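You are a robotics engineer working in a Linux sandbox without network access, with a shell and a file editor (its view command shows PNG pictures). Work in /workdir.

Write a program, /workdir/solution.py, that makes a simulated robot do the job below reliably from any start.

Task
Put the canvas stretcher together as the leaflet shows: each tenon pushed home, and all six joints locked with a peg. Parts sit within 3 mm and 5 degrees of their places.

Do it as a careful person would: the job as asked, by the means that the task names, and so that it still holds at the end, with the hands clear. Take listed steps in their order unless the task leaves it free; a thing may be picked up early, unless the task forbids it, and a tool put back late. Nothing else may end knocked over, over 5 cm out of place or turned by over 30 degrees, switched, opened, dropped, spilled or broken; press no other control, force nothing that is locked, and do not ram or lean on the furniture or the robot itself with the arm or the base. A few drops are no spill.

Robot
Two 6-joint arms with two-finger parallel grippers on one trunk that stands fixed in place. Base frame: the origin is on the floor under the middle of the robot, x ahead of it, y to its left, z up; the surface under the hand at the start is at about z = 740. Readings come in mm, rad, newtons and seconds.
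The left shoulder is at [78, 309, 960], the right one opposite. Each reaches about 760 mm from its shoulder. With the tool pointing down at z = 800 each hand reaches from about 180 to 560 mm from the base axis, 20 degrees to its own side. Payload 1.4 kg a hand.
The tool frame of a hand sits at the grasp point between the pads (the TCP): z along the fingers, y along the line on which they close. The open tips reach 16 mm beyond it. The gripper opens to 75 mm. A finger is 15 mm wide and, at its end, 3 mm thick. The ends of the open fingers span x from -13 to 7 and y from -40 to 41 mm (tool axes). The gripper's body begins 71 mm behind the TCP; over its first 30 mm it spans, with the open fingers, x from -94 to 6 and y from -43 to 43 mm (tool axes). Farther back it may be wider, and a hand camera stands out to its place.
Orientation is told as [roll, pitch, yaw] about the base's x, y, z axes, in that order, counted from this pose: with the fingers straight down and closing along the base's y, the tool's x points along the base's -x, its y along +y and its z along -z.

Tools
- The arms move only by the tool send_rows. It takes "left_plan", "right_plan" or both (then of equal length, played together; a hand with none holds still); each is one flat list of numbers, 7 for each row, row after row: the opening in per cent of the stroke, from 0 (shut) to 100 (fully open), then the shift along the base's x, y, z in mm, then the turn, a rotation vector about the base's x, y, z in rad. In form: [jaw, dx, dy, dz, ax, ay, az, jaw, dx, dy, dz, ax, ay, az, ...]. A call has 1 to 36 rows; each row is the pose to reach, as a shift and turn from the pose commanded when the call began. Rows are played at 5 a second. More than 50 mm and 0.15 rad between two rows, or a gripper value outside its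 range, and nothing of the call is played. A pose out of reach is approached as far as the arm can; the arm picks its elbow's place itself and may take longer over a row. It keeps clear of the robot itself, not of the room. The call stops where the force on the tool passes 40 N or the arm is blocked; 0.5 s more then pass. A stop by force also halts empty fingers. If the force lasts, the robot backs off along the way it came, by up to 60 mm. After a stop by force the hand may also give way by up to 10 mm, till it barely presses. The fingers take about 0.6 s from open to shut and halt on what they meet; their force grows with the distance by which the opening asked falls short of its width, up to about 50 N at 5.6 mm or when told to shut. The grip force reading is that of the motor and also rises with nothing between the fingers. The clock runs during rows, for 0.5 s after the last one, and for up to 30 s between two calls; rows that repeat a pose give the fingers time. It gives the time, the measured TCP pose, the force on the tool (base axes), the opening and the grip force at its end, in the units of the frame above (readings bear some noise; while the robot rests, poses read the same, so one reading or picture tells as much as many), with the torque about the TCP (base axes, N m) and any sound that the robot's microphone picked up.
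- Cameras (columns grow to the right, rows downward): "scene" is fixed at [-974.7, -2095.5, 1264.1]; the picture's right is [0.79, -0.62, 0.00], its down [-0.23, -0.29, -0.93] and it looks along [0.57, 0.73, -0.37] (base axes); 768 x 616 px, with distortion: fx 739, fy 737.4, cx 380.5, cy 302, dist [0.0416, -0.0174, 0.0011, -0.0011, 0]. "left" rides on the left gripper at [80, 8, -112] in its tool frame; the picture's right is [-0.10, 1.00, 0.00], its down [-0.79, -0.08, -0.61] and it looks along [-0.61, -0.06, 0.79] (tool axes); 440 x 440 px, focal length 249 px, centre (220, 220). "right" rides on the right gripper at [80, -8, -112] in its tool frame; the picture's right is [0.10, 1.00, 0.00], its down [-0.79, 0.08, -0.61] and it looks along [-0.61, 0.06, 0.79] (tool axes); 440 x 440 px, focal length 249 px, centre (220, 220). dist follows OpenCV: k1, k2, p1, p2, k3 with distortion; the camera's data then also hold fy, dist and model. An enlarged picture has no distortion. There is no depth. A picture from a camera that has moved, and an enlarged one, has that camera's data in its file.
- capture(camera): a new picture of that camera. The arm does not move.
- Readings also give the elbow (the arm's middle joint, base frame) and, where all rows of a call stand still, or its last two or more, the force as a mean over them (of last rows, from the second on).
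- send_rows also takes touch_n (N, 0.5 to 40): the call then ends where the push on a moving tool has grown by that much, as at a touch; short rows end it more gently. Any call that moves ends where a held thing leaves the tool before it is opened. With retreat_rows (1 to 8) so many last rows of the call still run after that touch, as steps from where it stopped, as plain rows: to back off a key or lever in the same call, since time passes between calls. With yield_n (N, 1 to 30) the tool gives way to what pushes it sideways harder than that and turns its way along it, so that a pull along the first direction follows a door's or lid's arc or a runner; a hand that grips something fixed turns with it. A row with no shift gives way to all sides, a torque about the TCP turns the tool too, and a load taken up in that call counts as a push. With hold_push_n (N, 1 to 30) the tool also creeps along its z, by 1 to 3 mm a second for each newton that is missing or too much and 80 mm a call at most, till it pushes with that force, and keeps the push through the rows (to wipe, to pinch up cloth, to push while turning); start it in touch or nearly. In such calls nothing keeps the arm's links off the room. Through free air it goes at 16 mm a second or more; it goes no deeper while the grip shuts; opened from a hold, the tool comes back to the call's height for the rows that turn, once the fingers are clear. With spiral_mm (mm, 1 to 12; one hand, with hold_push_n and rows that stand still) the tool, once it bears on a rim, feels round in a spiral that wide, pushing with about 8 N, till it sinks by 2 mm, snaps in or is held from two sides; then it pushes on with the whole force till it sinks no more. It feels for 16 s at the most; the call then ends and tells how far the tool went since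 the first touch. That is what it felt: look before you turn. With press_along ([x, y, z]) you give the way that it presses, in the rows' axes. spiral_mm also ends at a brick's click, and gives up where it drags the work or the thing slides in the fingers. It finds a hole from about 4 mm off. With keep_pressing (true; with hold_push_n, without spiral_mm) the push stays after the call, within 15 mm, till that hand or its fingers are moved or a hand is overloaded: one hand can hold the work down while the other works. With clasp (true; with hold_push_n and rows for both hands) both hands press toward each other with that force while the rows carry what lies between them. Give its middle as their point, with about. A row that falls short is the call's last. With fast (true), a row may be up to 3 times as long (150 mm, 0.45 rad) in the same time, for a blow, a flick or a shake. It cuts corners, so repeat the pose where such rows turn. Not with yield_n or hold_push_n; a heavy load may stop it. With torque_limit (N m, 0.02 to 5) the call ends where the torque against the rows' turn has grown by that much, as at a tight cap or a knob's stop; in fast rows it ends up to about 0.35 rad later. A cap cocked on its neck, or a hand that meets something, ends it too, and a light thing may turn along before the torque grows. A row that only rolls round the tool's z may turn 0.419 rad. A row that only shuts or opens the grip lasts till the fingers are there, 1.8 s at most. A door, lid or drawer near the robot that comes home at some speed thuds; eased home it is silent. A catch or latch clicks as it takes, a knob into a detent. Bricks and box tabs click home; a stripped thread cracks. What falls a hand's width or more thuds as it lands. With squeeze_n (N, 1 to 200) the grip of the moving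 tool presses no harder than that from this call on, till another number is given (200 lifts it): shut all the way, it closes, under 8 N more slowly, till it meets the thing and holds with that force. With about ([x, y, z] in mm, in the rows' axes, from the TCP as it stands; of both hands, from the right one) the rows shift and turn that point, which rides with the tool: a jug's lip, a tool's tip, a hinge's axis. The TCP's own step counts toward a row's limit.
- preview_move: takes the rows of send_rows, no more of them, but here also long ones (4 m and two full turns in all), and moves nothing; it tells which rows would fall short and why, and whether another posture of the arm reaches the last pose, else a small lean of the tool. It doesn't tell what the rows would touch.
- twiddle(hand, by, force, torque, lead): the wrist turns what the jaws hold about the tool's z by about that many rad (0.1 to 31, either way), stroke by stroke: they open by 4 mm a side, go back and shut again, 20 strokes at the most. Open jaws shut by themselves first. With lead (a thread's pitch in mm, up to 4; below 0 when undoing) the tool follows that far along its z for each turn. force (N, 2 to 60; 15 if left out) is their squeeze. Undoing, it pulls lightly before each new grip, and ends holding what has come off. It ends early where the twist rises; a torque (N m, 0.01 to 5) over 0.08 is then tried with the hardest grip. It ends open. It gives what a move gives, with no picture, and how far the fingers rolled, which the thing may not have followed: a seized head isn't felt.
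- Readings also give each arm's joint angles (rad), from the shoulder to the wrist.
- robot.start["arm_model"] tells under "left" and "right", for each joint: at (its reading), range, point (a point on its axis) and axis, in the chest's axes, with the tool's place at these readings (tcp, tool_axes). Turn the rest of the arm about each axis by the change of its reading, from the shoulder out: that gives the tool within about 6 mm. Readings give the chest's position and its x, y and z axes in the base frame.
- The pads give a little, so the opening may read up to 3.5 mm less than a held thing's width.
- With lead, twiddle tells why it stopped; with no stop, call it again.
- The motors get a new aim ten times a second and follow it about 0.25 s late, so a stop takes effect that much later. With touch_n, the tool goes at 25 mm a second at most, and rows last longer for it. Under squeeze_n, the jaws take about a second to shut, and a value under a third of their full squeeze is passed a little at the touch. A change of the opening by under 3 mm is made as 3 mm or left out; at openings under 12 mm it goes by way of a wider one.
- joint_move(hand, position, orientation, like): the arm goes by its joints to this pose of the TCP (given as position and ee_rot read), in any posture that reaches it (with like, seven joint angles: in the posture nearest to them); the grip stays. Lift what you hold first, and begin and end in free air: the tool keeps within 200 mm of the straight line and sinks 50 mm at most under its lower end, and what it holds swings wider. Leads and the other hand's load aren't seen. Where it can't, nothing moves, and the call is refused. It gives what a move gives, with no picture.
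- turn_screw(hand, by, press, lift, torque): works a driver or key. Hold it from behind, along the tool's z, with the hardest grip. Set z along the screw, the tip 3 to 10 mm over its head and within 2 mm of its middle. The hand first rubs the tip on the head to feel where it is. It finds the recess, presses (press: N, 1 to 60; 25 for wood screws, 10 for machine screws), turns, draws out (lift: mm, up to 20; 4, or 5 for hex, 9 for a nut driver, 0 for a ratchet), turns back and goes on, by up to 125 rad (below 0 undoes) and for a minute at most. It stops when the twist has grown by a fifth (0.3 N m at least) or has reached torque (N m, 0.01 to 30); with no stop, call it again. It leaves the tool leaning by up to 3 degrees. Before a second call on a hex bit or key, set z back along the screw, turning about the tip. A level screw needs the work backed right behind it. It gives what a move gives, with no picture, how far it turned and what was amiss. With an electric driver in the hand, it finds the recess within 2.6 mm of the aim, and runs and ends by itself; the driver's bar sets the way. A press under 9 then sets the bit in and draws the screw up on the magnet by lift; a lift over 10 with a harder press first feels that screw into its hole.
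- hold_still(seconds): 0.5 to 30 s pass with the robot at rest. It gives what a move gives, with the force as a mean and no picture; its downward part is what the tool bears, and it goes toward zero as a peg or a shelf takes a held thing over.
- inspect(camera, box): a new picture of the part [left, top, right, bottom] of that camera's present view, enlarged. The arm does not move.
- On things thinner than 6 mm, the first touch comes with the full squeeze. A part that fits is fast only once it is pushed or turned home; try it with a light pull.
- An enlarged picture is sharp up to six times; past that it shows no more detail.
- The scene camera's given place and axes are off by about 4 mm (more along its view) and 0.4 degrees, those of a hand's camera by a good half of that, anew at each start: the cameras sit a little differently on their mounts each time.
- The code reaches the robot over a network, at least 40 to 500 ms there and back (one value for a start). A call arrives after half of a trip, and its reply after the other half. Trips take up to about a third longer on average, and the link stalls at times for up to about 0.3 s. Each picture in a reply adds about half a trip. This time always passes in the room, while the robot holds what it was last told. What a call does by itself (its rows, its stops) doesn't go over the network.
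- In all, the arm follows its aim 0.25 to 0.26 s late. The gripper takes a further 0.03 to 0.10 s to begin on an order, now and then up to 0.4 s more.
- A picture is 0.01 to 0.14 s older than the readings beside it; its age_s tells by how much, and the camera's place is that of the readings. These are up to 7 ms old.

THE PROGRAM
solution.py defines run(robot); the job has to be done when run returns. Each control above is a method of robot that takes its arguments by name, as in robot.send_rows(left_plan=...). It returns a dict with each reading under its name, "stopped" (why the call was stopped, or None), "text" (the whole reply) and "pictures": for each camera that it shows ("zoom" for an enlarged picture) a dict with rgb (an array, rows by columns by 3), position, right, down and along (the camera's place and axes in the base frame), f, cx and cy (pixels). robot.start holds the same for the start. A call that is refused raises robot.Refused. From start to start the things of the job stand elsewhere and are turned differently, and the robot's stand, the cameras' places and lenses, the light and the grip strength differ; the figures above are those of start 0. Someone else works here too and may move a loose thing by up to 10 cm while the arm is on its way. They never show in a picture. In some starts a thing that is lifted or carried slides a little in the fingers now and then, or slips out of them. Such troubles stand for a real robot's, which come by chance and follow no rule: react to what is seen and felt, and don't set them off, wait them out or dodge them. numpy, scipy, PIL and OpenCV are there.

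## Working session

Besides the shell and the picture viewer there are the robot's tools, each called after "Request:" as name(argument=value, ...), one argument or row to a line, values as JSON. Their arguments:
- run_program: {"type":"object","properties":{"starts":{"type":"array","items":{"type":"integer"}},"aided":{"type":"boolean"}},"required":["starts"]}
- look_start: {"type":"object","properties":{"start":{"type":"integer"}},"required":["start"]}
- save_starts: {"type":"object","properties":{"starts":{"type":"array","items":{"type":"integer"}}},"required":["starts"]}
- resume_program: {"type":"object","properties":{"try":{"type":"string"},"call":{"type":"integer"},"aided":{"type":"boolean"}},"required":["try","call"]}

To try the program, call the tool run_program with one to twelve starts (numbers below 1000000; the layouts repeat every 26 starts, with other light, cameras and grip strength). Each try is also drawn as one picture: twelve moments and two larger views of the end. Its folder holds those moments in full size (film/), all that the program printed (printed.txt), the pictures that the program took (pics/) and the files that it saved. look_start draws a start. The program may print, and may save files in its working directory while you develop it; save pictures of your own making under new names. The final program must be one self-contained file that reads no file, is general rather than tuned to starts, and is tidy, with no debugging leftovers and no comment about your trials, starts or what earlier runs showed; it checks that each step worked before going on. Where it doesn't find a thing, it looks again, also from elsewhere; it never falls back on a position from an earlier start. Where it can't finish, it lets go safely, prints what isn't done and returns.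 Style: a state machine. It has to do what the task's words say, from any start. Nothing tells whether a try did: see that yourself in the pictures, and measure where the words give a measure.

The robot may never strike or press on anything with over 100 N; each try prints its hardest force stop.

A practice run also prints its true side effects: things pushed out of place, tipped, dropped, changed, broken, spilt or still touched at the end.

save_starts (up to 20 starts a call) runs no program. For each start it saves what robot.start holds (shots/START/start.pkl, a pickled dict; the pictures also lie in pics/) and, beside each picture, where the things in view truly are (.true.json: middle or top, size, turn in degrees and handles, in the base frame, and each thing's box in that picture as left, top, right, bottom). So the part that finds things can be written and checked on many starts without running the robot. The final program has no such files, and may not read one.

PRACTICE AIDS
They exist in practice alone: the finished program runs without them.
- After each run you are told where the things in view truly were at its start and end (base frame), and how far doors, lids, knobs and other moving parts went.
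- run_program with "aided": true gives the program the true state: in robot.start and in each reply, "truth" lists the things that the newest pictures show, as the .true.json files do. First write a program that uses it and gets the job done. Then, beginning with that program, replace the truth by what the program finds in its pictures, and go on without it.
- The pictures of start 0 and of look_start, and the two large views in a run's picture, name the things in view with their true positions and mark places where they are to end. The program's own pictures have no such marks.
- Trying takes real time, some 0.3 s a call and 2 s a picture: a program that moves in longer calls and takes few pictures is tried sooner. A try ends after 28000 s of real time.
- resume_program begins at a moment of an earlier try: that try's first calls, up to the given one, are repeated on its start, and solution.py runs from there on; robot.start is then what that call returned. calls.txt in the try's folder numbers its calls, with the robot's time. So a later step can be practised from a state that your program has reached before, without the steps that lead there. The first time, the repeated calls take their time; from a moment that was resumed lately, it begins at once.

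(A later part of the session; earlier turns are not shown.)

```bash
cd /workdir && cat dev/p4_arm.py dev/p5_plan.py
```

```text
# ---------------------------------------------------------------- arms

FULL_GAP = 75.0
FIRM, LIGHT = 200, 10                                       # squeeze of the fingers, N
PAD = np.array([-1.0, 0.0, 13.0])                           # where the fingers pinch, in the tool frame
TIP = np.array([5.0, 0.0, 16.0])
SAFE_Z = BAR_TOP + 68                                       # a hand this high clears all parts, also with a peg in it
PLAY = spread(1.3, 0.3, 1.3, 0.3)                           # of the tool's pose, beyond what joint offsets account for
WANDER = np.radians(0.07) ** 2 / 100                        # of the joint offsets, for each mm of way
SWING = np.array([1, -1, 1, -1, 1, 1]) * 0.022              # overcomes the joints' friction
STIFFNESS = np.array([80, 80, 80, 10, 10, 10]) * 1000.0     # N mm a rad


class Arm:
    def __init__(self, robot, world, side):
        self.robot, self.world, self.side = robot, world, side
        self.chain, self.mount, self.sign = Chain(robot.start, side), MOUNTS[side], 1 if side == "left" else -1
        self.error, self.jaw = np.zeros(12), FULL_GAP
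        self.off_centre = 0.0                               # of the line on which the fingers meet, as the camera sees it
        self.take_readings(robot.start)
        self.aim, self.sag = self.read, np.zeros(6)         # the pose last commanded; what a load takes off it
        offsets = np.linalg.inv(np.eye(6) / np.radians(2.2) ** 2 + self.jacobian[:3].T @ self.jacobian[:3] / 8.0 ** 2)
        self.block = world.new_block(block_diag(offsets, PLAY))
        world.arms.append(self)

    @property
    def place(self):
        return self.pose[:3, 3]

    @property
    def camera(self):
        return self.pose @ self.mount

    @property
    def held(self):
        return [part for part in self.world.parts if part.holder is self]

    @property
    def other(self):
        return next(arm for arm in self.world.arms if arm is not self)

    def pinches(self, part):
        return -3.5 < self.gap - part.span(self.pose) < 1.5

    def take_readings(self, reply):
        angles = Rotation.from_euler("xyz", reply[self.side + "_ee_rot"]).as_matrix()
        self.read = pose(angles @ TOOL_DOWN, reply[self.side + "_position"])
        self.q = self.chain.solve(self.read)
        self.gap, self.force = reply[self.side + "_finger_gap"], np.array(reply[self.side + "_ft_force"])
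        self.set_error(self.error)

    def set_error(self, error):
        """The true tool pose is the one read, bent by the joint offsets and moved by the play."""
        bent, self.jacobian = self.chain.forward(self.q + error[:6])
        self.error, self.pose = error, nudged(bent, error[6:])

    def unsettle(self, way):
        """The farther the arm has gone, the less is known of its errors."""
        kept, play = np.exp(-way / 300), slice(self.block.start + 6, self.block.stop)
        self.world.remap(play, kept * np.eye(len(self.world.cov))[play])
        self.world.cov[self.block, self.block] += block_diag(np.eye(6) * WANDER * way, (1 - kept ** 2) * PLAY)
        self.set_error(np.r_[self.error[:6], kept * self.error[6:]])

    def reading_for(self, T):
        """The pose that will be read when the tool truly is at T."""
        return self.chain.bent(nudged(T, -self.error[6:]), -self.error[:6])

    def strain(self, T):
        """Grows as a pose brings the joints near their limits; endless when it is out of reach."""
        room = self.chain.room(self.chain.solve(T) - self.error[:6])
        return 0.1 / min(room, 0.6) if room > 0.06 else np.inf

    def reaches(self, poses):
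        """Whether the arm can go through these poses, one after the other."""
        angles = np.array([self.chain.solve(T) for T in poses]) - self.error[:6]
        return min(map(self.chain.room, angles)) > 0.04 and (np.abs(np.diff(angles, axis=0)) < 1.5).all()

    def give(self, force, point):
        """How far the soft joints give when the tool exerts this force at a point."""
        return self.jacobian.T @ np.r_[force, np.cross(point - self.place, force)] / STIFFNESS

    def shivering(self, poses, sizes):
        return [self.chain.bent(T, SWING * size * (-1) ** i) for i, (T, size) in enumerate(zip(poses, sizes))]

    def aim_for(self, T):
        return nudged(self.reading_for(T), self.sag)

    def play(self, aims, **options):
        """Sends a list of commanded poses."""
        for start in range(0, len(aims), 36):
            piece = aims[start:start + 36]
            rows = [float(v) for T in piece for v in (100 * self.jaw / FULL_GAP, *step_between(self.aim, T))]
            reply = self.robot.send_rows(**{self.side + "_plan": rows}, **options)
            for arm in self.world.arms:
                before = arm.read
                arm.take_readings(reply)
                arm.unsettle(distance(before, arm.read, 150) + 8 * (arm is self))
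            trouble = reply["stopped"] or next((row for row in reply["text"].splitlines() if "out of reach" in row), None)
            self.aim = self.read if trouble else piece[-1]
            if trouble:
                raise Setback(trouble)

    def move(self, *goals, jaw=None, pace=30.0):
        """Goes in straight lines through true poses."""
        self.jaw = self.jaw if jaw is None else jaw
        self.play(self.rows_to(goals, pace) + [self.aim_for(goals[-1])])

    def rows_to(self, goals, pace):
        poses = [self.aim]
        for T in goals:
            poses += line(poses[-1], self.aim_for(T), pace)
        return poses[1:]

    def settle(self, T, pace=30.0, trust=1.0):
        """Ends a move with a shake that dies down, which frees the joints from friction, and learns what is left over."""
        poses = self.rows_to([T], pace)
        self.play(poses + self.shivering(poses[-1:] * 14, np.linspace(1, 0, 14)))
        left_over = trust * step_between(nudged(self.read, self.sag), self.aim)
        if self.held:
            self.sag = self.sag + left_over
            self.sag[2] = max(self.sag[2], -1.5)            # more than that is the board bearing the load
        else:
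            self.aim = nudged(self.aim, -left_over)

    def creep(self, poses, forces=None):
        """Follows true poses with a slight shiver, so that the tool keeps to them and yields to a guiding slope."""
        aims = [self.aim_for(T) for T in poses]
        if forces is not None:
            aims = [self.chain.bent(T, self.give(force, apply(self.pose, PAD))) for T, force in zip(aims, forces)]
        self.play(self.shivering(aims, [0.55] * len(aims)) + aims[-1:])

    def travel(self, T, **options):
        """Goes up, across with all joints moving evenly, and down to T."""
        start, end = (shifted(P, UP * max(0, SAFE_Z - P[2, 3])) for P in (self.pose, T))
        a, b = self.chain.solve(start), self.chain.solve(end)
        shares = np.linspace(0, 1, int(max(np.abs(b - a).max() / 0.075, distance(start, end, 0) / 25)) + 2)
        across = [self.chain.forward(a + (b - a) * share)[0] for share in shares[1:-1]]
        lowest = min(start[2, 3], end[2, 3])
        self.move(start, *(shifted(P, UP * max(0, lowest - P[2, 3])) for P in across), end, T, **{"pace": 40, **options})

    def set_jaw(self, jaw, squeeze=FIRM):
        self.jaw = jaw
        self.play([self.aim] * (4 if squeeze == FIRM else 7), squeeze_n=squeeze)

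    def press(self, goal, point, direction, forces):
        """Presses a point of the tool with each of the forces in turn, keeping it on its line; yields after each."""
        goal, bias = self.reading_for(goal), np.linalg.solve(self.jacobian, self.sag)
        for force in forces:
            miss = step_between(self.read, goal)
            miss[:3] -= direction * (miss[:3] @ direction)
            bias += 0.4 * np.linalg.solve(self.jacobian, miss)
            self.unsettle(100)
            self.ramp(self.chain.bent(goal, self.give(force * direction, apply(self.pose, point)) + bias))
            yield force

    def ramp(self, aim):
        self.play(line(self.aim, aim, 8) + [aim] * 3)

    def ease_off(self):
        self.ramp(self.read)

    def picture(self, centre=None, zoom=1.0):
        """A picture of the whole view, or enlarged round a point."""
        plain = self.robot.start["pictures"][self.side]
        if centre is None:
            data = self.robot.capture(camera=self.side)["pictures"][self.side]
        else:
            size, (x, y, z) = len(plain["rgb"]), apply(inverse(self.camera), centre)
            half = int(size / 2 / zoom)
            u, v = (int(np.clip(size / 2 + plain["f"] * c / max(z, 1), half, size - half)) for c in (x, y))
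            data = self.robot.inspect(camera=self.side, box=[u - half, v - half, u + half, v + half])["pictures"]["zoom"]
        other = self.other
        housing = [HAND_BODY, np.vstack([apply(other.mount, CAMERA_BOX), (0, 0, -150)])]
        hidden = [apply(inverse(self.mount), hull + (0, self.off_centre, 0)) for hull in finger_hulls(self.gap)]
        hidden += [apply(inverse(self.camera) @ other.pose, hull) for hull in finger_hulls(other.gap) + housing]
        return Picture(data, plain["f"], hidden)

# ---------------------------------------------------------------- joints, room and routes

LIFT = 50.0                         # at this height a bar clears the others and their pegs
STAND_OFF = TENON + 12              # the gap at which a part waits before its mortises
GRIP_Z = 10.5                       # of the tool over the middle of a bar
MIDDLE = (480, 0)                   # both arms reach well round here
TILTS = (10, 16, 22, 28, 34, 40)
RIGHTING_TILT = 52                  # a hand that sets a peg in at this tilt can have picked it up lying

Grip = namedtuple("Grip", "arm hold cost")      # hold is the tool's pose in the frame of the gripped part
Leg = namedtuple("Leg", "grip goal")
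Lock = namedtuple("Lock", "member peg home")


def seat(T, index, gap=0.0):
    """The pose of a member in a mortise of a long bar that lies at T."""
    return T @ flat(MORTISES[index], HOME + gap, 0, 90)


def facing(member, bar):
    """The half turn, or none, after which the x of a member points away from a long bar."""
    return flat(yaw=0 if member.pose[:3, 0] @ bar.pose[:3, 1] > 0 else 180)


def holding(arm, T, index, height=0.0, aside=0.0):
    """The pose at which shut fingers hold down a long bar at T, beside a mortise; None if that is off the bar."""
    x = MORTISES[index] - 100 * arm.sign
    if abs(x) > 110:
        return None
    return T @ hand_pose((x - aside * arm.sign, 0, 9 + height), 90 - 90 * arm.sign, 35) @ flat(*-TIP)


def viewpoint(arms, place, spot, yaw, swing):
    """The arm and the pose that most easily show a place at a spot of the view, facing within a swing of the yaw."""
    options = [(arm, hand_pose(place, yaw + aside, tilt) @ flat(0.6 * back, 0, -0.8 * back) @ flat(*-np.array(spot)),
                abs(aside) / 30 + abs(tilt - 20) / 40 + back / 40)
               for arm, aside, tilt, back in product(arms, range(-swing, swing + 1, 15), range(0, 41, 10), (0, 40, 80))]
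    arm, T, _ = min(options, key=lambda o: o[0].strain(o[1]) + distance(o[0].pose, o[1]) / 1000 + o[2])
    return (arm, T) if arm.strain(T) < np.inf else (None, None)


def connected(part, links):
    parts = [part]
    for known in parts:
        parts += [b for link in links for a, b in (link, link[::-1]) if a is known and b and b not in parts]
    return parts


@lru_cache
def hand_points(gap):
    """Points on the fingers, and a little outside the hand's body and camera."""
    fingers = [np.linspace(a, b, 8) for hull in finger_hulls(gap) for a, b in combinations(hull[:5], 2)]
    rims = [(x, 47, -62) for x in range(-103, -60, 10)] + [(-103, 47, z) for z in (-75, -90, -105)]
    rims += [(-64, gap / 2 + 8, z) for z in (-36, -50)]
    rims += [(x, 30, -96 - 1.3 * (x - 100)) for x in (80, 90, 100, 110, 121)]
    return np.vstack(fingers + [np.linspace((x, -y, z), (x, y, z), 9) for x, y, z in rims])


def footprint(body):
    """Points round a body at half height, in the frame of its first part."""
    return np.vstack([apply(inverse(body[0].pose) @ part.pose, part.shape.points[::5]) for part in body]) * [1, 1, 0]


class Kit:
    """The parts, how they are joined, and where there is room for them."""

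    def __init__(self, world):
        self.world, self.board = world, world.add("board")
        self.longs = [world.add("long bar") for _ in range(2)]
        self.members = [world.add(kind) for kind in ("short bar", "short bar", "brace")]
        self.pegs = [world.add("peg") for _ in range(6)]
        self.locks = {}                         # by long bar and mortise

    @staticmethod
    def gap(member, bar, index):
        """How far a member is from home in a mortise; endless unless it is lined up."""
        T = inverse(bar.pose) @ member.pose
        lined_up = abs(T[0, 3] - MORTISES[index]) < 12 and abs(T[0, 0]) < 0.1 and T[1, 3] > HOME - 8
        return T[1, 3] - HOME if lined_up else np.inf

    def member_in(self, bar, index):
        return next((member for member in self.members if self.gap(member, bar, index) < TENON - 4), None)

    def peg_in(self, part, index):
        for peg in self.pegs:
            x, y, z = peg.place - part.hole(index)
            if peg.standing and np.hypot(x, y) < 4 and -4 < z < SHANK - 3:
                return peg
        return None

    def lock(self, bar, index):
        member = self.member_in(bar, index)
        self.locks[bar, index] = Lock(member, self.peg_in(bar, index), seat(flat(), index) @ facing(member, bar))

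    def body(self, part, without=None):
        """The part and all that is stuck together with it."""
        links = [(bar, self.member_in(bar, i)) for bar in self.longs for i in range(3)]
        links += [(base, self.peg_in(base, i))
                  for base in self.longs + [self.board] for i in range(len(base.shape.holes))]
        return connected(part, [link for link in links if link[0] is not without])

    def load(self, part):
        """The body that a part belongs to, beginning with the part to carry it by: the brace, if that is in it."""
        return self.body(self.members[2] if self.members[2] in self.body(part) else part)

    def units(self):
        """The parts, grouped by what is locked together."""
        links, units = [(bar, part) for (bar, _), lock in self.locks.items() for part in lock[:2]], []
        for part in self.world.parts:
            if not any(part in unit for unit in units):
                units.append(connected(part, links))
        return units

    def tighten(self, root):
        """Believes all that is locked to a part to be where the joints have it, give or take their play."""
        known, play = [root], spread(0.3, 0.6, 0, 0.5 if root.holder else 0)
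        for base in known:
            for (bar, index), (member, peg, home) in self.locks.items():
                for a, b, T in ((bar, member, home), (member, bar, inverse(home)),
                                (bar, peg, flat(*bar.shape.holes[index]) @ UPRIGHT)):
                    if a is base and b not in known:
                        self.world.attach(b, a, T)
                        self.world.loosen([b], play, bar.hole(index))
                        known.append(b)

    def in_the_way(self, points, ignored, margin):
        """The parts that come within a margin of these points, sideways."""
        return [part for part in self.world.parts if part not in ignored and not part.lost
                and part.shape.holds(apply(inverse(part.pose), points), margin * np.hypot(*part.pose[:2, :3])).any()]

    def overhang(self, points, allowed):
        """How far the points stand out over the board, beyond what is allowed at the edge next to the robot."""
        x, y, _ = apply(inverse(self.board.pose), points).T
        return max(0, -x.min() - allowed - BOARD_HALF[0], x.max() - BOARD_HALF[0], np.abs(y).max() - BOARD_HALF[1])

    def work_place(self):
        """For a long bar: along the board's near edge, midway between the arms, the mortises facing away."""
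        middle = apply(inverse(self.board.pose), (self.board.place[0] - BOARD_HALF[0], 0, 0))[1]
        return self.board.pose @ flat(34 - BOARD_HALF[0], middle, 9, -90)

    def grips(self, body):
        """Ways to hold a body by its first part, round its centre of mass; a lying peg by its head or its ends."""
        if body[0].kind == "peg":
            return [Grip(arm, hand_pose((-1.5 if yaw % 180 else 7.5, 0, -1.5), yaw, tilt) @ flat(*-PAD) @ flat(offset),
                         abs(offset) / 6 + abs(tilt - 20) / 40 + yaw % 180 / 90)
                    for arm, offset, yaw, tilt in product(self.world.arms, (-3, 0, 3), range(0, 360, 90), TILTS)]
        weights = [part.shape.blocks[0].half.prod() for part in body]
        balance = apply(inverse(body[0].pose), np.average([part.place for part in body], 0, weights))[0]
        return [Grip(arm, hand_pose((balance + offset, 0, GRIP_Z), flip, tilt), abs(offset) / 60 + abs(tilt - 20) / 40)
                for arm, offset, flip, tilt in product(self.world.arms, (-50, -30, -15, 0, 15, 30, 50), (0, 180), TILTS)
                if abs(balance + offset) < body[0].shape.blocks[0].half[0] - 20]

    def pushing_grip(self, member, bar, index):
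        """A grip close to the tenon, for an arm whose fellow can hold the long bar meanwhile; None if out of reach."""
        grips = [Grip(arm, facing(member, bar) @ hand_pose((-55, 0, GRIP_Z), 0, tilt), abs(tilt - 16) / 40)
                 for arm, tilt in product(self.world.arms, TILTS) if holding(arm.other, bar.pose, index) is not None]
        costs = [grip.cost + grip.arm.strain(member.pose @ grip.hold)
                 + grip.arm.other.strain(holding(grip.arm.other, bar.pose, index)) for grip in grips]
        return grips[np.argmin(costs)] if min(costs) < np.inf else None

    def costs(self, body, grips, T):
        """How awkward each grip is with the body at T; endless if out of reach or if the fingers have no room."""
        costs = np.array([grip.cost + grip.arm.strain(T @ grip.hold) for grip in grips])
        first, margin = body[0], body[0].shape.slack / 6
        others = [part for part in self.world.parts if part not in body[1:]]
        for i in np.flatnonzero(costs < np.inf):
            points = apply(grips[i].hold, hand_points(first.opening(first.pose @ grips[i].hold)))
            if (apply(T, points)[:, 2].min() < BENCH_TOP or self.in_the_way(apply(T, points), body, margin)
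                    or self.in_the_way(apply(first.pose, points), others, margin)):
                costs[i] = np.inf
        return costs

    def way(self, body, grip, a, b):
        """Tool poses that carry a body from over a to over b within reach and over the board, or None."""
        points, held = footprint(body), inverse(grip.hold)
        allowed = self.overhang(apply(a, points), 100)
        a, b = (shifted(T @ grip.hold, UP * LIFT) for T in (a, b))
        inward = pose(a[:3, :3], (a[:3, 3] + b[:3, 3]) / 2 - [50, 0, 0])
        for corners in ([], [pose(b[:3, :3], a[:3, 3])], [pose(a[:3, :3], b[:3, 3])],
                        [inward, pose(b[:3, :3], inward[:3, 3])]):
            poses = [T for start, end in zip([a] + corners, corners + [b]) for T in line(start, end)]
            if grip.arm.reaches(poses) and all(self.overhang(apply(T @ held, points), 100) <= allowed
                                               for T in poses[len(poses) // 4:]):
                return corners + [b]
        return None

    def best_leg(self, body, grips, costs, a, b):
        for i in np.argsort(costs)[:6]:
            if costs[i] < np.inf and self.way(body, grips[i], a, b) is not None:
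                return costs[i], grips[i]
        return np.inf, None

    def free_places(self, body):
        """Poses on the board at which a body has room, the nearest to both arms first. A peg may lie on a short bar."""
        points = footprint(body)
        places = [self.board.pose @ flat(x, y, body[0].shape.height - BOARD_TOP, yaw)
                  for x, y, yaw in product(range(-120, 81, 40), range(-280, 281, 40), range(0, 360, 30))]
        if body[0].kind == "peg":
            places += [bar.pose @ flat(x, 0, 9 + HEAD, yaw) @ flat(-7) for bar in self.members[:2]
                       for x, yaw in product(range(-60, 61, 30), range(0, 360, 30))]
        for T in sorted(places, key=lambda T: np.linalg.norm(T[:2, 3] - MIDDLE)):
            if not self.overhang(apply(T, points), 50) and not self.in_the_way(apply(T, points), body, 12):
                yield T

    def aside(self, body, *tests):
        """A leg that brings a body to a free place; the place passes the earliest of the tests that any can."""
        here, grips = body[0].pose, self.grips(body)
        at_start, least, leg = self.costs(body, grips, here), np.inf, None
        for test in tests if at_start.min() < np.inf else ():
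            for T in filter(test, self.free_places(body)):
                cost, grip = self.best_leg(body, grips, at_start + self.costs(body, grips, T), here, T)
                if cost < least - 0.2:
                    least, leg = cost, Leg(grip, T)
                if least < at_start.min() + 2:
                    break
            if leg:
                return leg
        raise Setback(f"no way to put the {body[0].kind} aside")

    def elbow_room(self, body):
        """For a body that lies too close to others for the fingers: the shift that helps most."""
        points, peg = apply(body[0].pose, footprint(body)), body[0].kind == "peg"

        def crowding(shift):
            near = sum(len(self.in_the_way(piece + shift, body, margin))
                       for piece in np.array_split(points, 8) for margin in (0, 7, 14, 21))
            remote = np.linalg.norm((body[0].place + shift)[:2] - MIDDLE)
            return near + remote / 100 + (0 if peg else self.overhang(points + shift, 50))

        return min(((body[0].level @ flat(yaw=yaw))[:3, 1] * way
                    for yaw in range(0, 360, 45 if peg else 180) for way in (16, 28)), key=crowding)

    def route(self, body, goals):
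        """The first leg of the easiest way to bring a body to one of the goals, by way of stop-overs if need be."""
        here, grips = body[0].pose, self.grips(body)
        at_goals = [(goal, self.costs(body, grips, goal)) for goal in goals]

        def last_leg(T):
            at_start = self.costs(body, grips, T)
            return min(((*self.best_leg(body, grips, at_start + costs, T, goal), goal) for goal, costs in at_goals),
                       key=lambda leg: leg[0])

        cost, grip, goal = last_leg(here)
        legs = [(cost, Leg(grip, goal))]
        if cost > 3.5:
            at_start = self.costs(body, grips, here)
            for T in self.free_places(body):
                second = last_leg(T)[0]
                if second < np.inf:
                    first, grip = self.best_leg(body, grips, at_start + self.costs(body, grips, T), here, T)
                    legs += [(1 + max(first, second) + min(first, second) / 4, Leg(grip, T))] if grip else []
                if len(legs) > 12:
                    break
        cost, leg = min(legs, key=lambda item: item[0])
        if cost == np.inf:
            raise Setback(f"no way to move the {body[0].kind}")
        return leg

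    def upright(self, peg, grip, place):
        """How awkward it is to hold a peg upright at a place, and the pose for it: being round, it may face any way."""
        poses = {yaw: flat(*place, yaw) @ UPRIGHT for yaw in range(-70, 71, 10)}
        options = [(self.costs([peg], [grip], T)[0] + abs(yaw) / 200, T) for yaw, T in poses.items()]
        return min(options, key=lambda option: option[0])

    def peg_grips(self, peg, target):
        """The grips by which a peg can be set in at a place, with what they cost there."""
        grips = [Grip(arm, inverse(UPRIGHT) @ hand_pose((0, 0, 8.5 + (tilt > 45)), 0, tilt) @ flat(*-PAD), tilt / 60)
                 for arm, tilt in product(self.world.arms, (RIGHTING_TILT, *(TILTS if peg.standing else ())))]
        return [grip._replace(cost=grip.cost + self.upright(peg, grip, target)[0]) for grip in grips]

    def next_peg(self, index):
        """A stray peg first; else one from the rack, the farther back the nearer the hole is to the rack."""
        in_rack = sorted(self.body(self.board)[1:], key=lambda peg: peg.place[0])
        stray = [peg for peg in self.pegs if self.body(peg) == [peg]]
        if not stray + in_rack:
            raise Setback("no peg is left")
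        return stray[0] if stray else in_rack[(index * (len(in_rack) - 1) + 1) // 2]
```

```bash
cd /workdir && cat dev/p6_skills.py
```

```text
# ---------------------------------------------------------------- what the hands and their cameras can do

DRIFT = spread(0.15, 0.06)                                                  # of a part, from one picture to the next
SLIP = np.diag(np.r_[1.5, 0.15, 1.0, np.radians([0.3, 1.0, 0.3])] ** 2)     # of a thing in the fingers, in tool axes
CLOSE_UP, OVERVIEW, AFAR = (50, 0, 48), (0, 0, 130), (-190, 0, 270)         # spots in a hand's view, in the tool frame


class Hands:
    def __init__(self, robot):
        self.world = World()
        self.arms = [Arm(robot, self.world, side) for side in ("right", "left")]
        self.kit = Kit(self.world)
        self.taken_at = None                    # the tool's pose at the last grip
        self.handled = []                       # the body that was touched last

    # -------- looking

    def doubted(self, needed):
        """The units that the last picture speaks against; a glimpse is enough only for those that are needed."""
        return [unit for unit in self.kit.units() if self.world.contradicted(unit, 12 if set(unit) & set(needed) else 35)]

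    def look(self, arm, needed=(), centre=None, zoom=1.0):
        """Brings the beliefs up to date with a new picture; the needed parts have to be where they were believed."""
        world, picture = self.world, arm.picture(centre, zoom)
        for part in world.parts:
            world.loosen([part], DRIFT)
        before = world.snapshot()
        world.fit(arm, picture)
        if self.doubted(needed):
            world.restore(before)
            self.sort_out(arm, picture, needed)
        for part in needed:
            if part.lost:
                raise Setback(f"the {part.kind} is not where it was")
        return picture

    def sort_out(self, arm, picture, needed):
        """Takes the bearings from the board alone; parts that then are not found close by count as lost."""
        world, board = self.world, self.kit.board
        before = world.snapshot()
        world.fit(arm, picture, [part for part in world.parts if part is not board])
        if world.contradicted([board]):
            world.restore(before)
            if picture.zoom > 1.1 or not world.find_flat(arm, picture, [board]):
                world.fit(arm, picture, world.parts)
        for unit in self.doubted(needed):
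            part = unit[0]
            if part.holder is not None:
                self.slipped(part.holder, 3)
            elif part is not board:
                world.loosen(unit if part.kind == "peg" else self.kit.body(part), spread(4, 1.5))
                world.loosen(unit, spread(1.5, 0.5))
            self.kit.tighten(part)
        before = world.snapshot()
        world.fit(arm, picture, [board])
        lost = [part for unit in self.doubted(needed) for part in unit if part is not board and part.holder is None]
        if lost:
            world.restore(before)
            for part in lost:
                part.lost = True
            world.fit(arm, picture, [board])

    def slipped(self, arm, size=1.0):
        axes = both_axes(arm.pose[:3, :3])
        self.world.loosen(arm.held, size ** 2 * axes @ SLIP @ axes.T, apply(arm.pose, PAD))

    def servo(self, arm, goal, watch, tolerance=np.inf, tries=4):
        """Moves and watches in turn till the tool is at goal(), which follows the beliefs. Tells how far off it ends."""
        for attempt in range(tries):
            arm.settle(goal(), trust=0.5 if attempt else 0.9)
            watch()
            step = step_between(arm.pose, goal())
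            miss = np.linalg.norm(step[:3] * [1, 1, 0.6]) + 60 * np.linalg.norm(step[3:])
            if miss < tolerance:
                break
        return miss

    def view(self, place, spot, yaw=0.0):
        """Brings the camera of one of the hands over a place, facing about that way, and returns the arm."""
        arm, T = viewpoint(self.arms, place, spot, yaw, 90)
        if arm is None:
            raise Setback("a place is out of sight")
        self.park(arm.other)
        arm.travel(T, jaw=FULL_GAP)
        return arm

    def measure_peg(self, arm, peg, bar, index):
        """Looks closely at a peg in its hole, and tells how far it stands out."""
        self.look(arm, [bar, peg])
        self.world.pin(peg, bar, index, max(0, peg.place[2] - bar.hole(index)[2]))
        self.world.loosen([peg], spread(0.3, 0, 2))
        self.look(arm, [bar, peg], peg.place, 3.5)
        return peg.place[2] - bar.hole(index)[2]

    def measure_seam(self, arm, bar, index):
        """Looks closely at a joint; the member's gap is the width of the dark line at its shoulder."""
        member = self.kit.member_in(bar, index)
        self.look(arm, [bar, member])
        picture = self.look(arm, [bar, member], bar.hole(index) + 14 * bar.pose[:3, 1], 3)
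        ys, xs = np.arange(17, 28, 0.1), MORTISES[index] + np.linspace(-9, 9, 40)
        grid = np.stack(np.broadcast_arrays(xs[:, None], ys[None], 9.0), -1)
        pixels = picture.project(apply(inverse(arm.camera) @ bar.pose, grid))
        brightness = picture.sample(pixels)[..., 2].mean(0)
        slope = brightness[4:] - brightness[:-4]
        fall = slope[:45].argmin()
        rise = fall + slope[fall:].argmax()
        if picture.shows(pixels).all() and min(-slope[fall], slope[rise]) > 0.02:
            return max(0.0, (rise - fall) * 0.1 - 0.5)
        return self.kit.gap(member, bar, index)

    # -------- taking and leaving

    def park(self, arm, yaw=0):
        rest = hand_pose((330, 380 * arm.sign, 900), yaw, 10)
        if distance(arm.pose, rest) > 60:
            arm.travel(rest)

    def take(self, grip, body, squeeze=FIRM):
        arm, part = grip.arm, body[0]
        watch = partial(self.look, arm, [part])

        def tool(height):
            return shifted(part.pose @ grip.hold @ flat(0, -arm.off_centre), UP * height)

        self.park(arm.other)
        arm.travel(tool(60), jaw=part.opening(tool(0)))
        watch()
        self.servo(arm, lambda: tool(26), watch, 5)
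        if self.servo(arm, lambda: tool(0.5), watch, 2.5) > 4:
            raise Setback(f"the hand does not get to the {part.kind}")
        arm.set_jaw(0, squeeze)
        self.taken_at, self.handled = arm.pose, body
        if not arm.pinches(part):
            raise Setback(f"the {part.kind} is not between the fingers")
        swing = spread(1.5, 5, 0.5, 2) if part.kind == "peg" else spread(1.5, 1.5, 0.5, 0.7)
        self.world.loosen(body, spread(0.5, 0) if part.standing else swing, arm.place)
        for piece in body:
            self.world.set_holder(piece, arm)
        self.kit.tighten(part)
        self.look(arm, [part])
        if len(body) == 1 and part.kind != "peg":
            arm.off_centre = apply(part.T, apply(inverse(part.T), PAD) * [1, 0, 1])[1].clip(-4, 4)

    def check_hold(self, arm, part):
        if not arm.pinches(part):
            raise Setback(f"the {part.kind} has slipped out")
        self.slipped(arm)
        self.kit.tighten(part)
        self.look(arm, [part])

    def let_go(self, arm):
        body, arm.sag = self.handled if arm.held else [], np.zeros(6)
        arm.move(arm.pose)
        arm.set_jaw(body[0].opening(arm.pose) if body else min(arm.gap + 18, FULL_GAP))
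        if body:
            if body[0].kind == "peg":
                self.world.set_holder(body[0], None)
            else:
                self.world.lay_flat(body)
            self.world.loosen(body, spread(1.5, 0.7), arm.place)
            self.kit.tighten(body[0])

    def withdraw(self, arm, height=55):
        arm.move(shifted(arm.pose, UP * height))

    def carry(self, body, leg):
        """Takes a body and holds it over the end of the leg."""
        arm, part = leg.grip.arm, body[0]
        way = self.kit.way(body, leg.grip, part.pose, leg.goal)
        self.take(leg.grip, body)
        arm.settle(shifted(arm.pose, UP * LIFT))
        self.check_hold(arm, part)
        arm.move(*way, pace=20)
        self.check_hold(arm, part)

    def set_down(self, arm, part, goal):
        def tool(height):
            return shifted(goal, UP * height) @ inverse(part.T)

        self.servo(arm, lambda: tool(14), partial(self.look, arm, [part]), 5, tries=2)
        arm.creep([tool(height) for height in np.linspace(12, -2, 8)])
        self.let_go(arm)
        self.withdraw(arm)
        self.look(arm, [part])

    def rake(self, body, start, end, force):
        """Draws shut fingertips from one point to another, pressing down; the body has to be looked for afterwards."""
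        def tools(yaw, tilt):
            return [hand_pose(point, yaw, tilt) @ flat(*-TIP) for point in np.linspace(start, end, 16)]

        options = [(arm, tools(yaw, tilt), tilt / 40) for arm, yaw, tilt in product(self.arms, range(-60, 61, 30), TILTS)]
        options = [(arm, poses, cost + max(map(arm.strain, poses[::5]))) for arm, poses, cost in options
                   if not self.kit.in_the_way(np.vstack([apply(T, hand_points(0)) for T in poses]), body, 3)]
        arm, poses, cost = min(options, key=lambda option: option[2], default=(None, None, np.inf))
        if cost == np.inf:
            raise Setback(f"no room to shift the {body[0].kind}")
        self.park(arm.other)
        arm.travel(shifted(poses[0], UP * 60), jaw=0)
        self.look(arm)
        self.servo(arm, lambda: shifted(poses[0], UP * 20), partial(self.look, arm), 3, tries=3)
        self.handled, way = body, (end - start) / np.linalg.norm(end - start)
        arm.creep([shifted(poses[0], UP * height) for height in np.linspace(18, -9, 12).clip(0)],
                  np.outer(np.linspace(-1.5, 1, 12).clip(0), -force * UP))
        for friction in (0.4, 0.8, 1.2):
            ahead = [T for T in poses if (T[:3, 3] - arm.place) @ way > 0]
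            if len(ahead) > 3:
                arm.creep(ahead, [force * (friction * way - UP)] * len(ahead))
        arm.ease_off()
        self.withdraw(arm)
        change = flat(*(end - start) / 2)
        self.world.put(body, change @ body[0].level, spread(0, 0))
        for part in body:
            part.lost = True

    def free(self, arm):
        """Leaves what the hand holds where it is safe, and takes the hand up."""
        body = self.handled if arm.held else []
        if body and arm.gap < 5:
            self.world.lay_flat(body)
            for part in body:
                part.lost = True
        elif body and len(self.kit.body(body[0])) == len(body) and arm.place[2] > self.taken_at[2, 3] + 8:
            if not (body[0].standing and self.rack_peg(arm, body[0])):
                over = shifted(self.taken_at, UP * LIFT)
                arm.move(shifted(arm.pose, UP * max(0, over[2, 3] - arm.place[2])), over, pace=20)
                arm.move(self.taken_at, pace=6)
        if arm.held or arm.jaw == 0 and arm.gap > 3:
            self.let_go(arm)
        if arm.place[2] < SAFE_Z - 10:
            self.withdraw(arm, SAFE_Z - arm.place[2])

    # -------- joining

    @contextmanager
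    def holding_down(self, arm, bar, index):
        """Keeps a long bar pressed onto the board for the while."""
        def tool(height, aside=0.0):
            return holding(arm, bar.pose, index, height, aside)

        watch = partial(self.look, arm, [bar])
        arm.travel(tool(60, 120), jaw=0)
        try:
            arm.move(tool(45, 25))
            watch()
            self.servo(arm, lambda: tool(14), watch, 4, tries=3)
            arm.move(tool(-1), pace=3)
            list(arm.press(tool(0), TIP, -UP, (4, 10, 17)))
            yield
        finally:
            arm.ease_off()
            arm.move(*(shifted(arm.pose, (0, aside * arm.sign, up)) for aside, up in ((0, 15), (25, 45), (120, 65))))

    def join(self, grip, member, bar, index):
        """Slides a member along the board into a mortise, in a light grip that lets it line up by itself."""
        world, kit = self.world, self.kit
        body, flip = kit.body(member, bar), facing(member, bar)
        arm, beside = grip.arm, [part for part in kit.body(bar) if part not in body]

        def tool(gap, aside=0.0):
            return seat(bar.pose, index, gap) @ flat(0, aside, -0.7) @ flip @ inverse(member.T)

        def watch(pushed=0.2):
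            world.loosen(beside, spread(2.5 * pushed, 1.2 * pushed), bar.place)
            for unit in kit.units():
                if unit[0] in beside:
                    world.loosen(unit, spread(0.7 * pushed, 0.2 * pushed))
            self.slipped(arm, 0.2 + pushed / 2)
            kit.tighten(member)
            for eye in (arm.other, arm):
                self.look(eye, [bar, member])
            return kit.gap(member, bar, index)

        def slide(gaps, force, aside=0.0):
            rise = np.clip((min(TENON, gaps[0] + 1) - gaps) / 6 + (np.arange(len(gaps)) - 12).clip(0) / 4, 0, 1)
            arm.creep([tool(gap, aside) for gap in gaps], np.outer(rise, -force * bar.pose[:3, 1]))
            return watch(1)

        self.take(grip, body, LIGHT)
        with self.holding_down(arm.other, bar, index):
            gap = watch(1)
            for aside in (0, -1.3, 1.3, -2.6, 2.6, 0):
                if gap > TENON - 4:
                    self.servo(arm, lambda: tool(TENON + 6, aside), watch, 1.3, tries=3)
                    gap = slide(np.linspace(TENON + 5, TENON - 10, 16), 2, aside)
            if gap > TENON - 4:
                arm.ease_off()
                raise Setback(f"the {member.kind} does not go into its mortise")
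            for force in (2.5, 3, 4, 5):
                if gap > 0.6 or force == 2.5:
                    gap = slide(np.r_[np.linspace(gap, 0, 12), np.zeros(8)], force)
            arm.ease_off()
            self.let_go(arm)
        self.withdraw(arm)

    # -------- pegging

    def take_peg(self, peg, grips):
        """Takes a peg by the easiest of the grips and returns the arm, or None if none of them serves where it is."""
        if peg.standing:
            options = [(*self.kit.upright(peg, grip, peg.place), grip) for grip in grips]
        else:
            options = [(cost, peg.pose, grip) for cost, grip in zip(self.kit.costs([peg], grips, peg.pose), grips)]
        cost, T, grip = min(options, key=lambda option: option[0])
        if cost == np.inf:
            return None
        peg.T = T
        self.take(grip, [peg])
        return grip.arm

    def lift_peg(self, arm, peg):
        arm.move(shifted(arm.pose, UP * 24), pace=4)
        arm.settle(shifted(arm.pose, UP * 20))
        self.check_hold(arm, peg)

    def insert_peg(self, arm, peg, part, index):
        """Sets a held peg into a hole, with the other hand watching from the side. Tells whether it went in."""
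        _, over = self.kit.upright(peg, Grip(arm, inverse(peg.T), 0), part.hole(index))
        eye, lookout = viewpoint([arm.other], part.hole(index), AFAR, 75 * arm.sign, 30)

        def tool(height):
            return pose(over[:3, :3], part.hole(index) + UP * height) @ inverse(peg.T)

        def watch():
            self.watch_peg(arm, peg, part, index)
            if eye:
                self.look(eye, [], part.hole(index) + UP * 12, 6)

        arm.travel(tool(50), pace=25)
        if eye:
            eye.travel(lookout, jaw=FULL_GAP)
            self.look(eye)
        self.check_hold(arm, peg)
        self.servo(arm, lambda: tool(SHANK + 16), watch)
        for _ in range(4):
            self.servo(arm, lambda: tool(SHANK + 6), watch, 1.2, tries=4)
            arm.creep([tool(height) for height in np.linspace(SHANK + 5, 4, 14)])
            if self.watch_peg(arm, peg, part, index) < SHANK - 3:
                return self.drive_peg(arm, peg, part, index, tool(0))
        arm.move(tool(SHANK + 16), pace=4)
        return False

    def watch_peg(self, arm, peg, part, index):
        self.slipped(arm, 0.1)
        self.look(arm, [part, peg], part.hole(index) + UP * 8, 2.5)
        return peg.place[2] - part.hole(index)[2]

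    def drive_peg(self, arm, peg, part, index, goal):
        """Presses a held peg home and lets go of it; one that does not go is drawn out again. Tells which it was."""
        for _ in arm.press(goal, PAD, -UP, (4, 8, 12, 17, 22)):
            height = self.watch_peg(arm, peg, part, index)
            if height < 0.5:
                break
        arm.ease_off()
        if height > 5:
            arm.move(shifted(goal, UP * (SHANK + 16)), pace=4)
            return False
        self.let_go(arm)
        self.world.loosen([part] if part is self.kit.board else self.kit.body(part), spread(0.7, 0.3), peg.place)
        self.world.pin(peg, part, index, max(0, height))
        self.world.loosen([peg], spread(0.3, 0, 1))
        self.withdraw(arm, 35)
        return True

    def rack_peg(self, arm, peg):
        """Tries to put a held peg back into the rack."""
        kit, grip = self.kit, Grip(arm, inverse(peg.T), 0)
        empty = [index for index in range(6) if not kit.peg_in(kit.board, index)]
        cost, index = min((kit.upright(peg, grip, kit.board.hole(index))[0], index) for index in empty)
        return cost < np.inf and self.insert_peg(arm, peg, kit.board, index)
```

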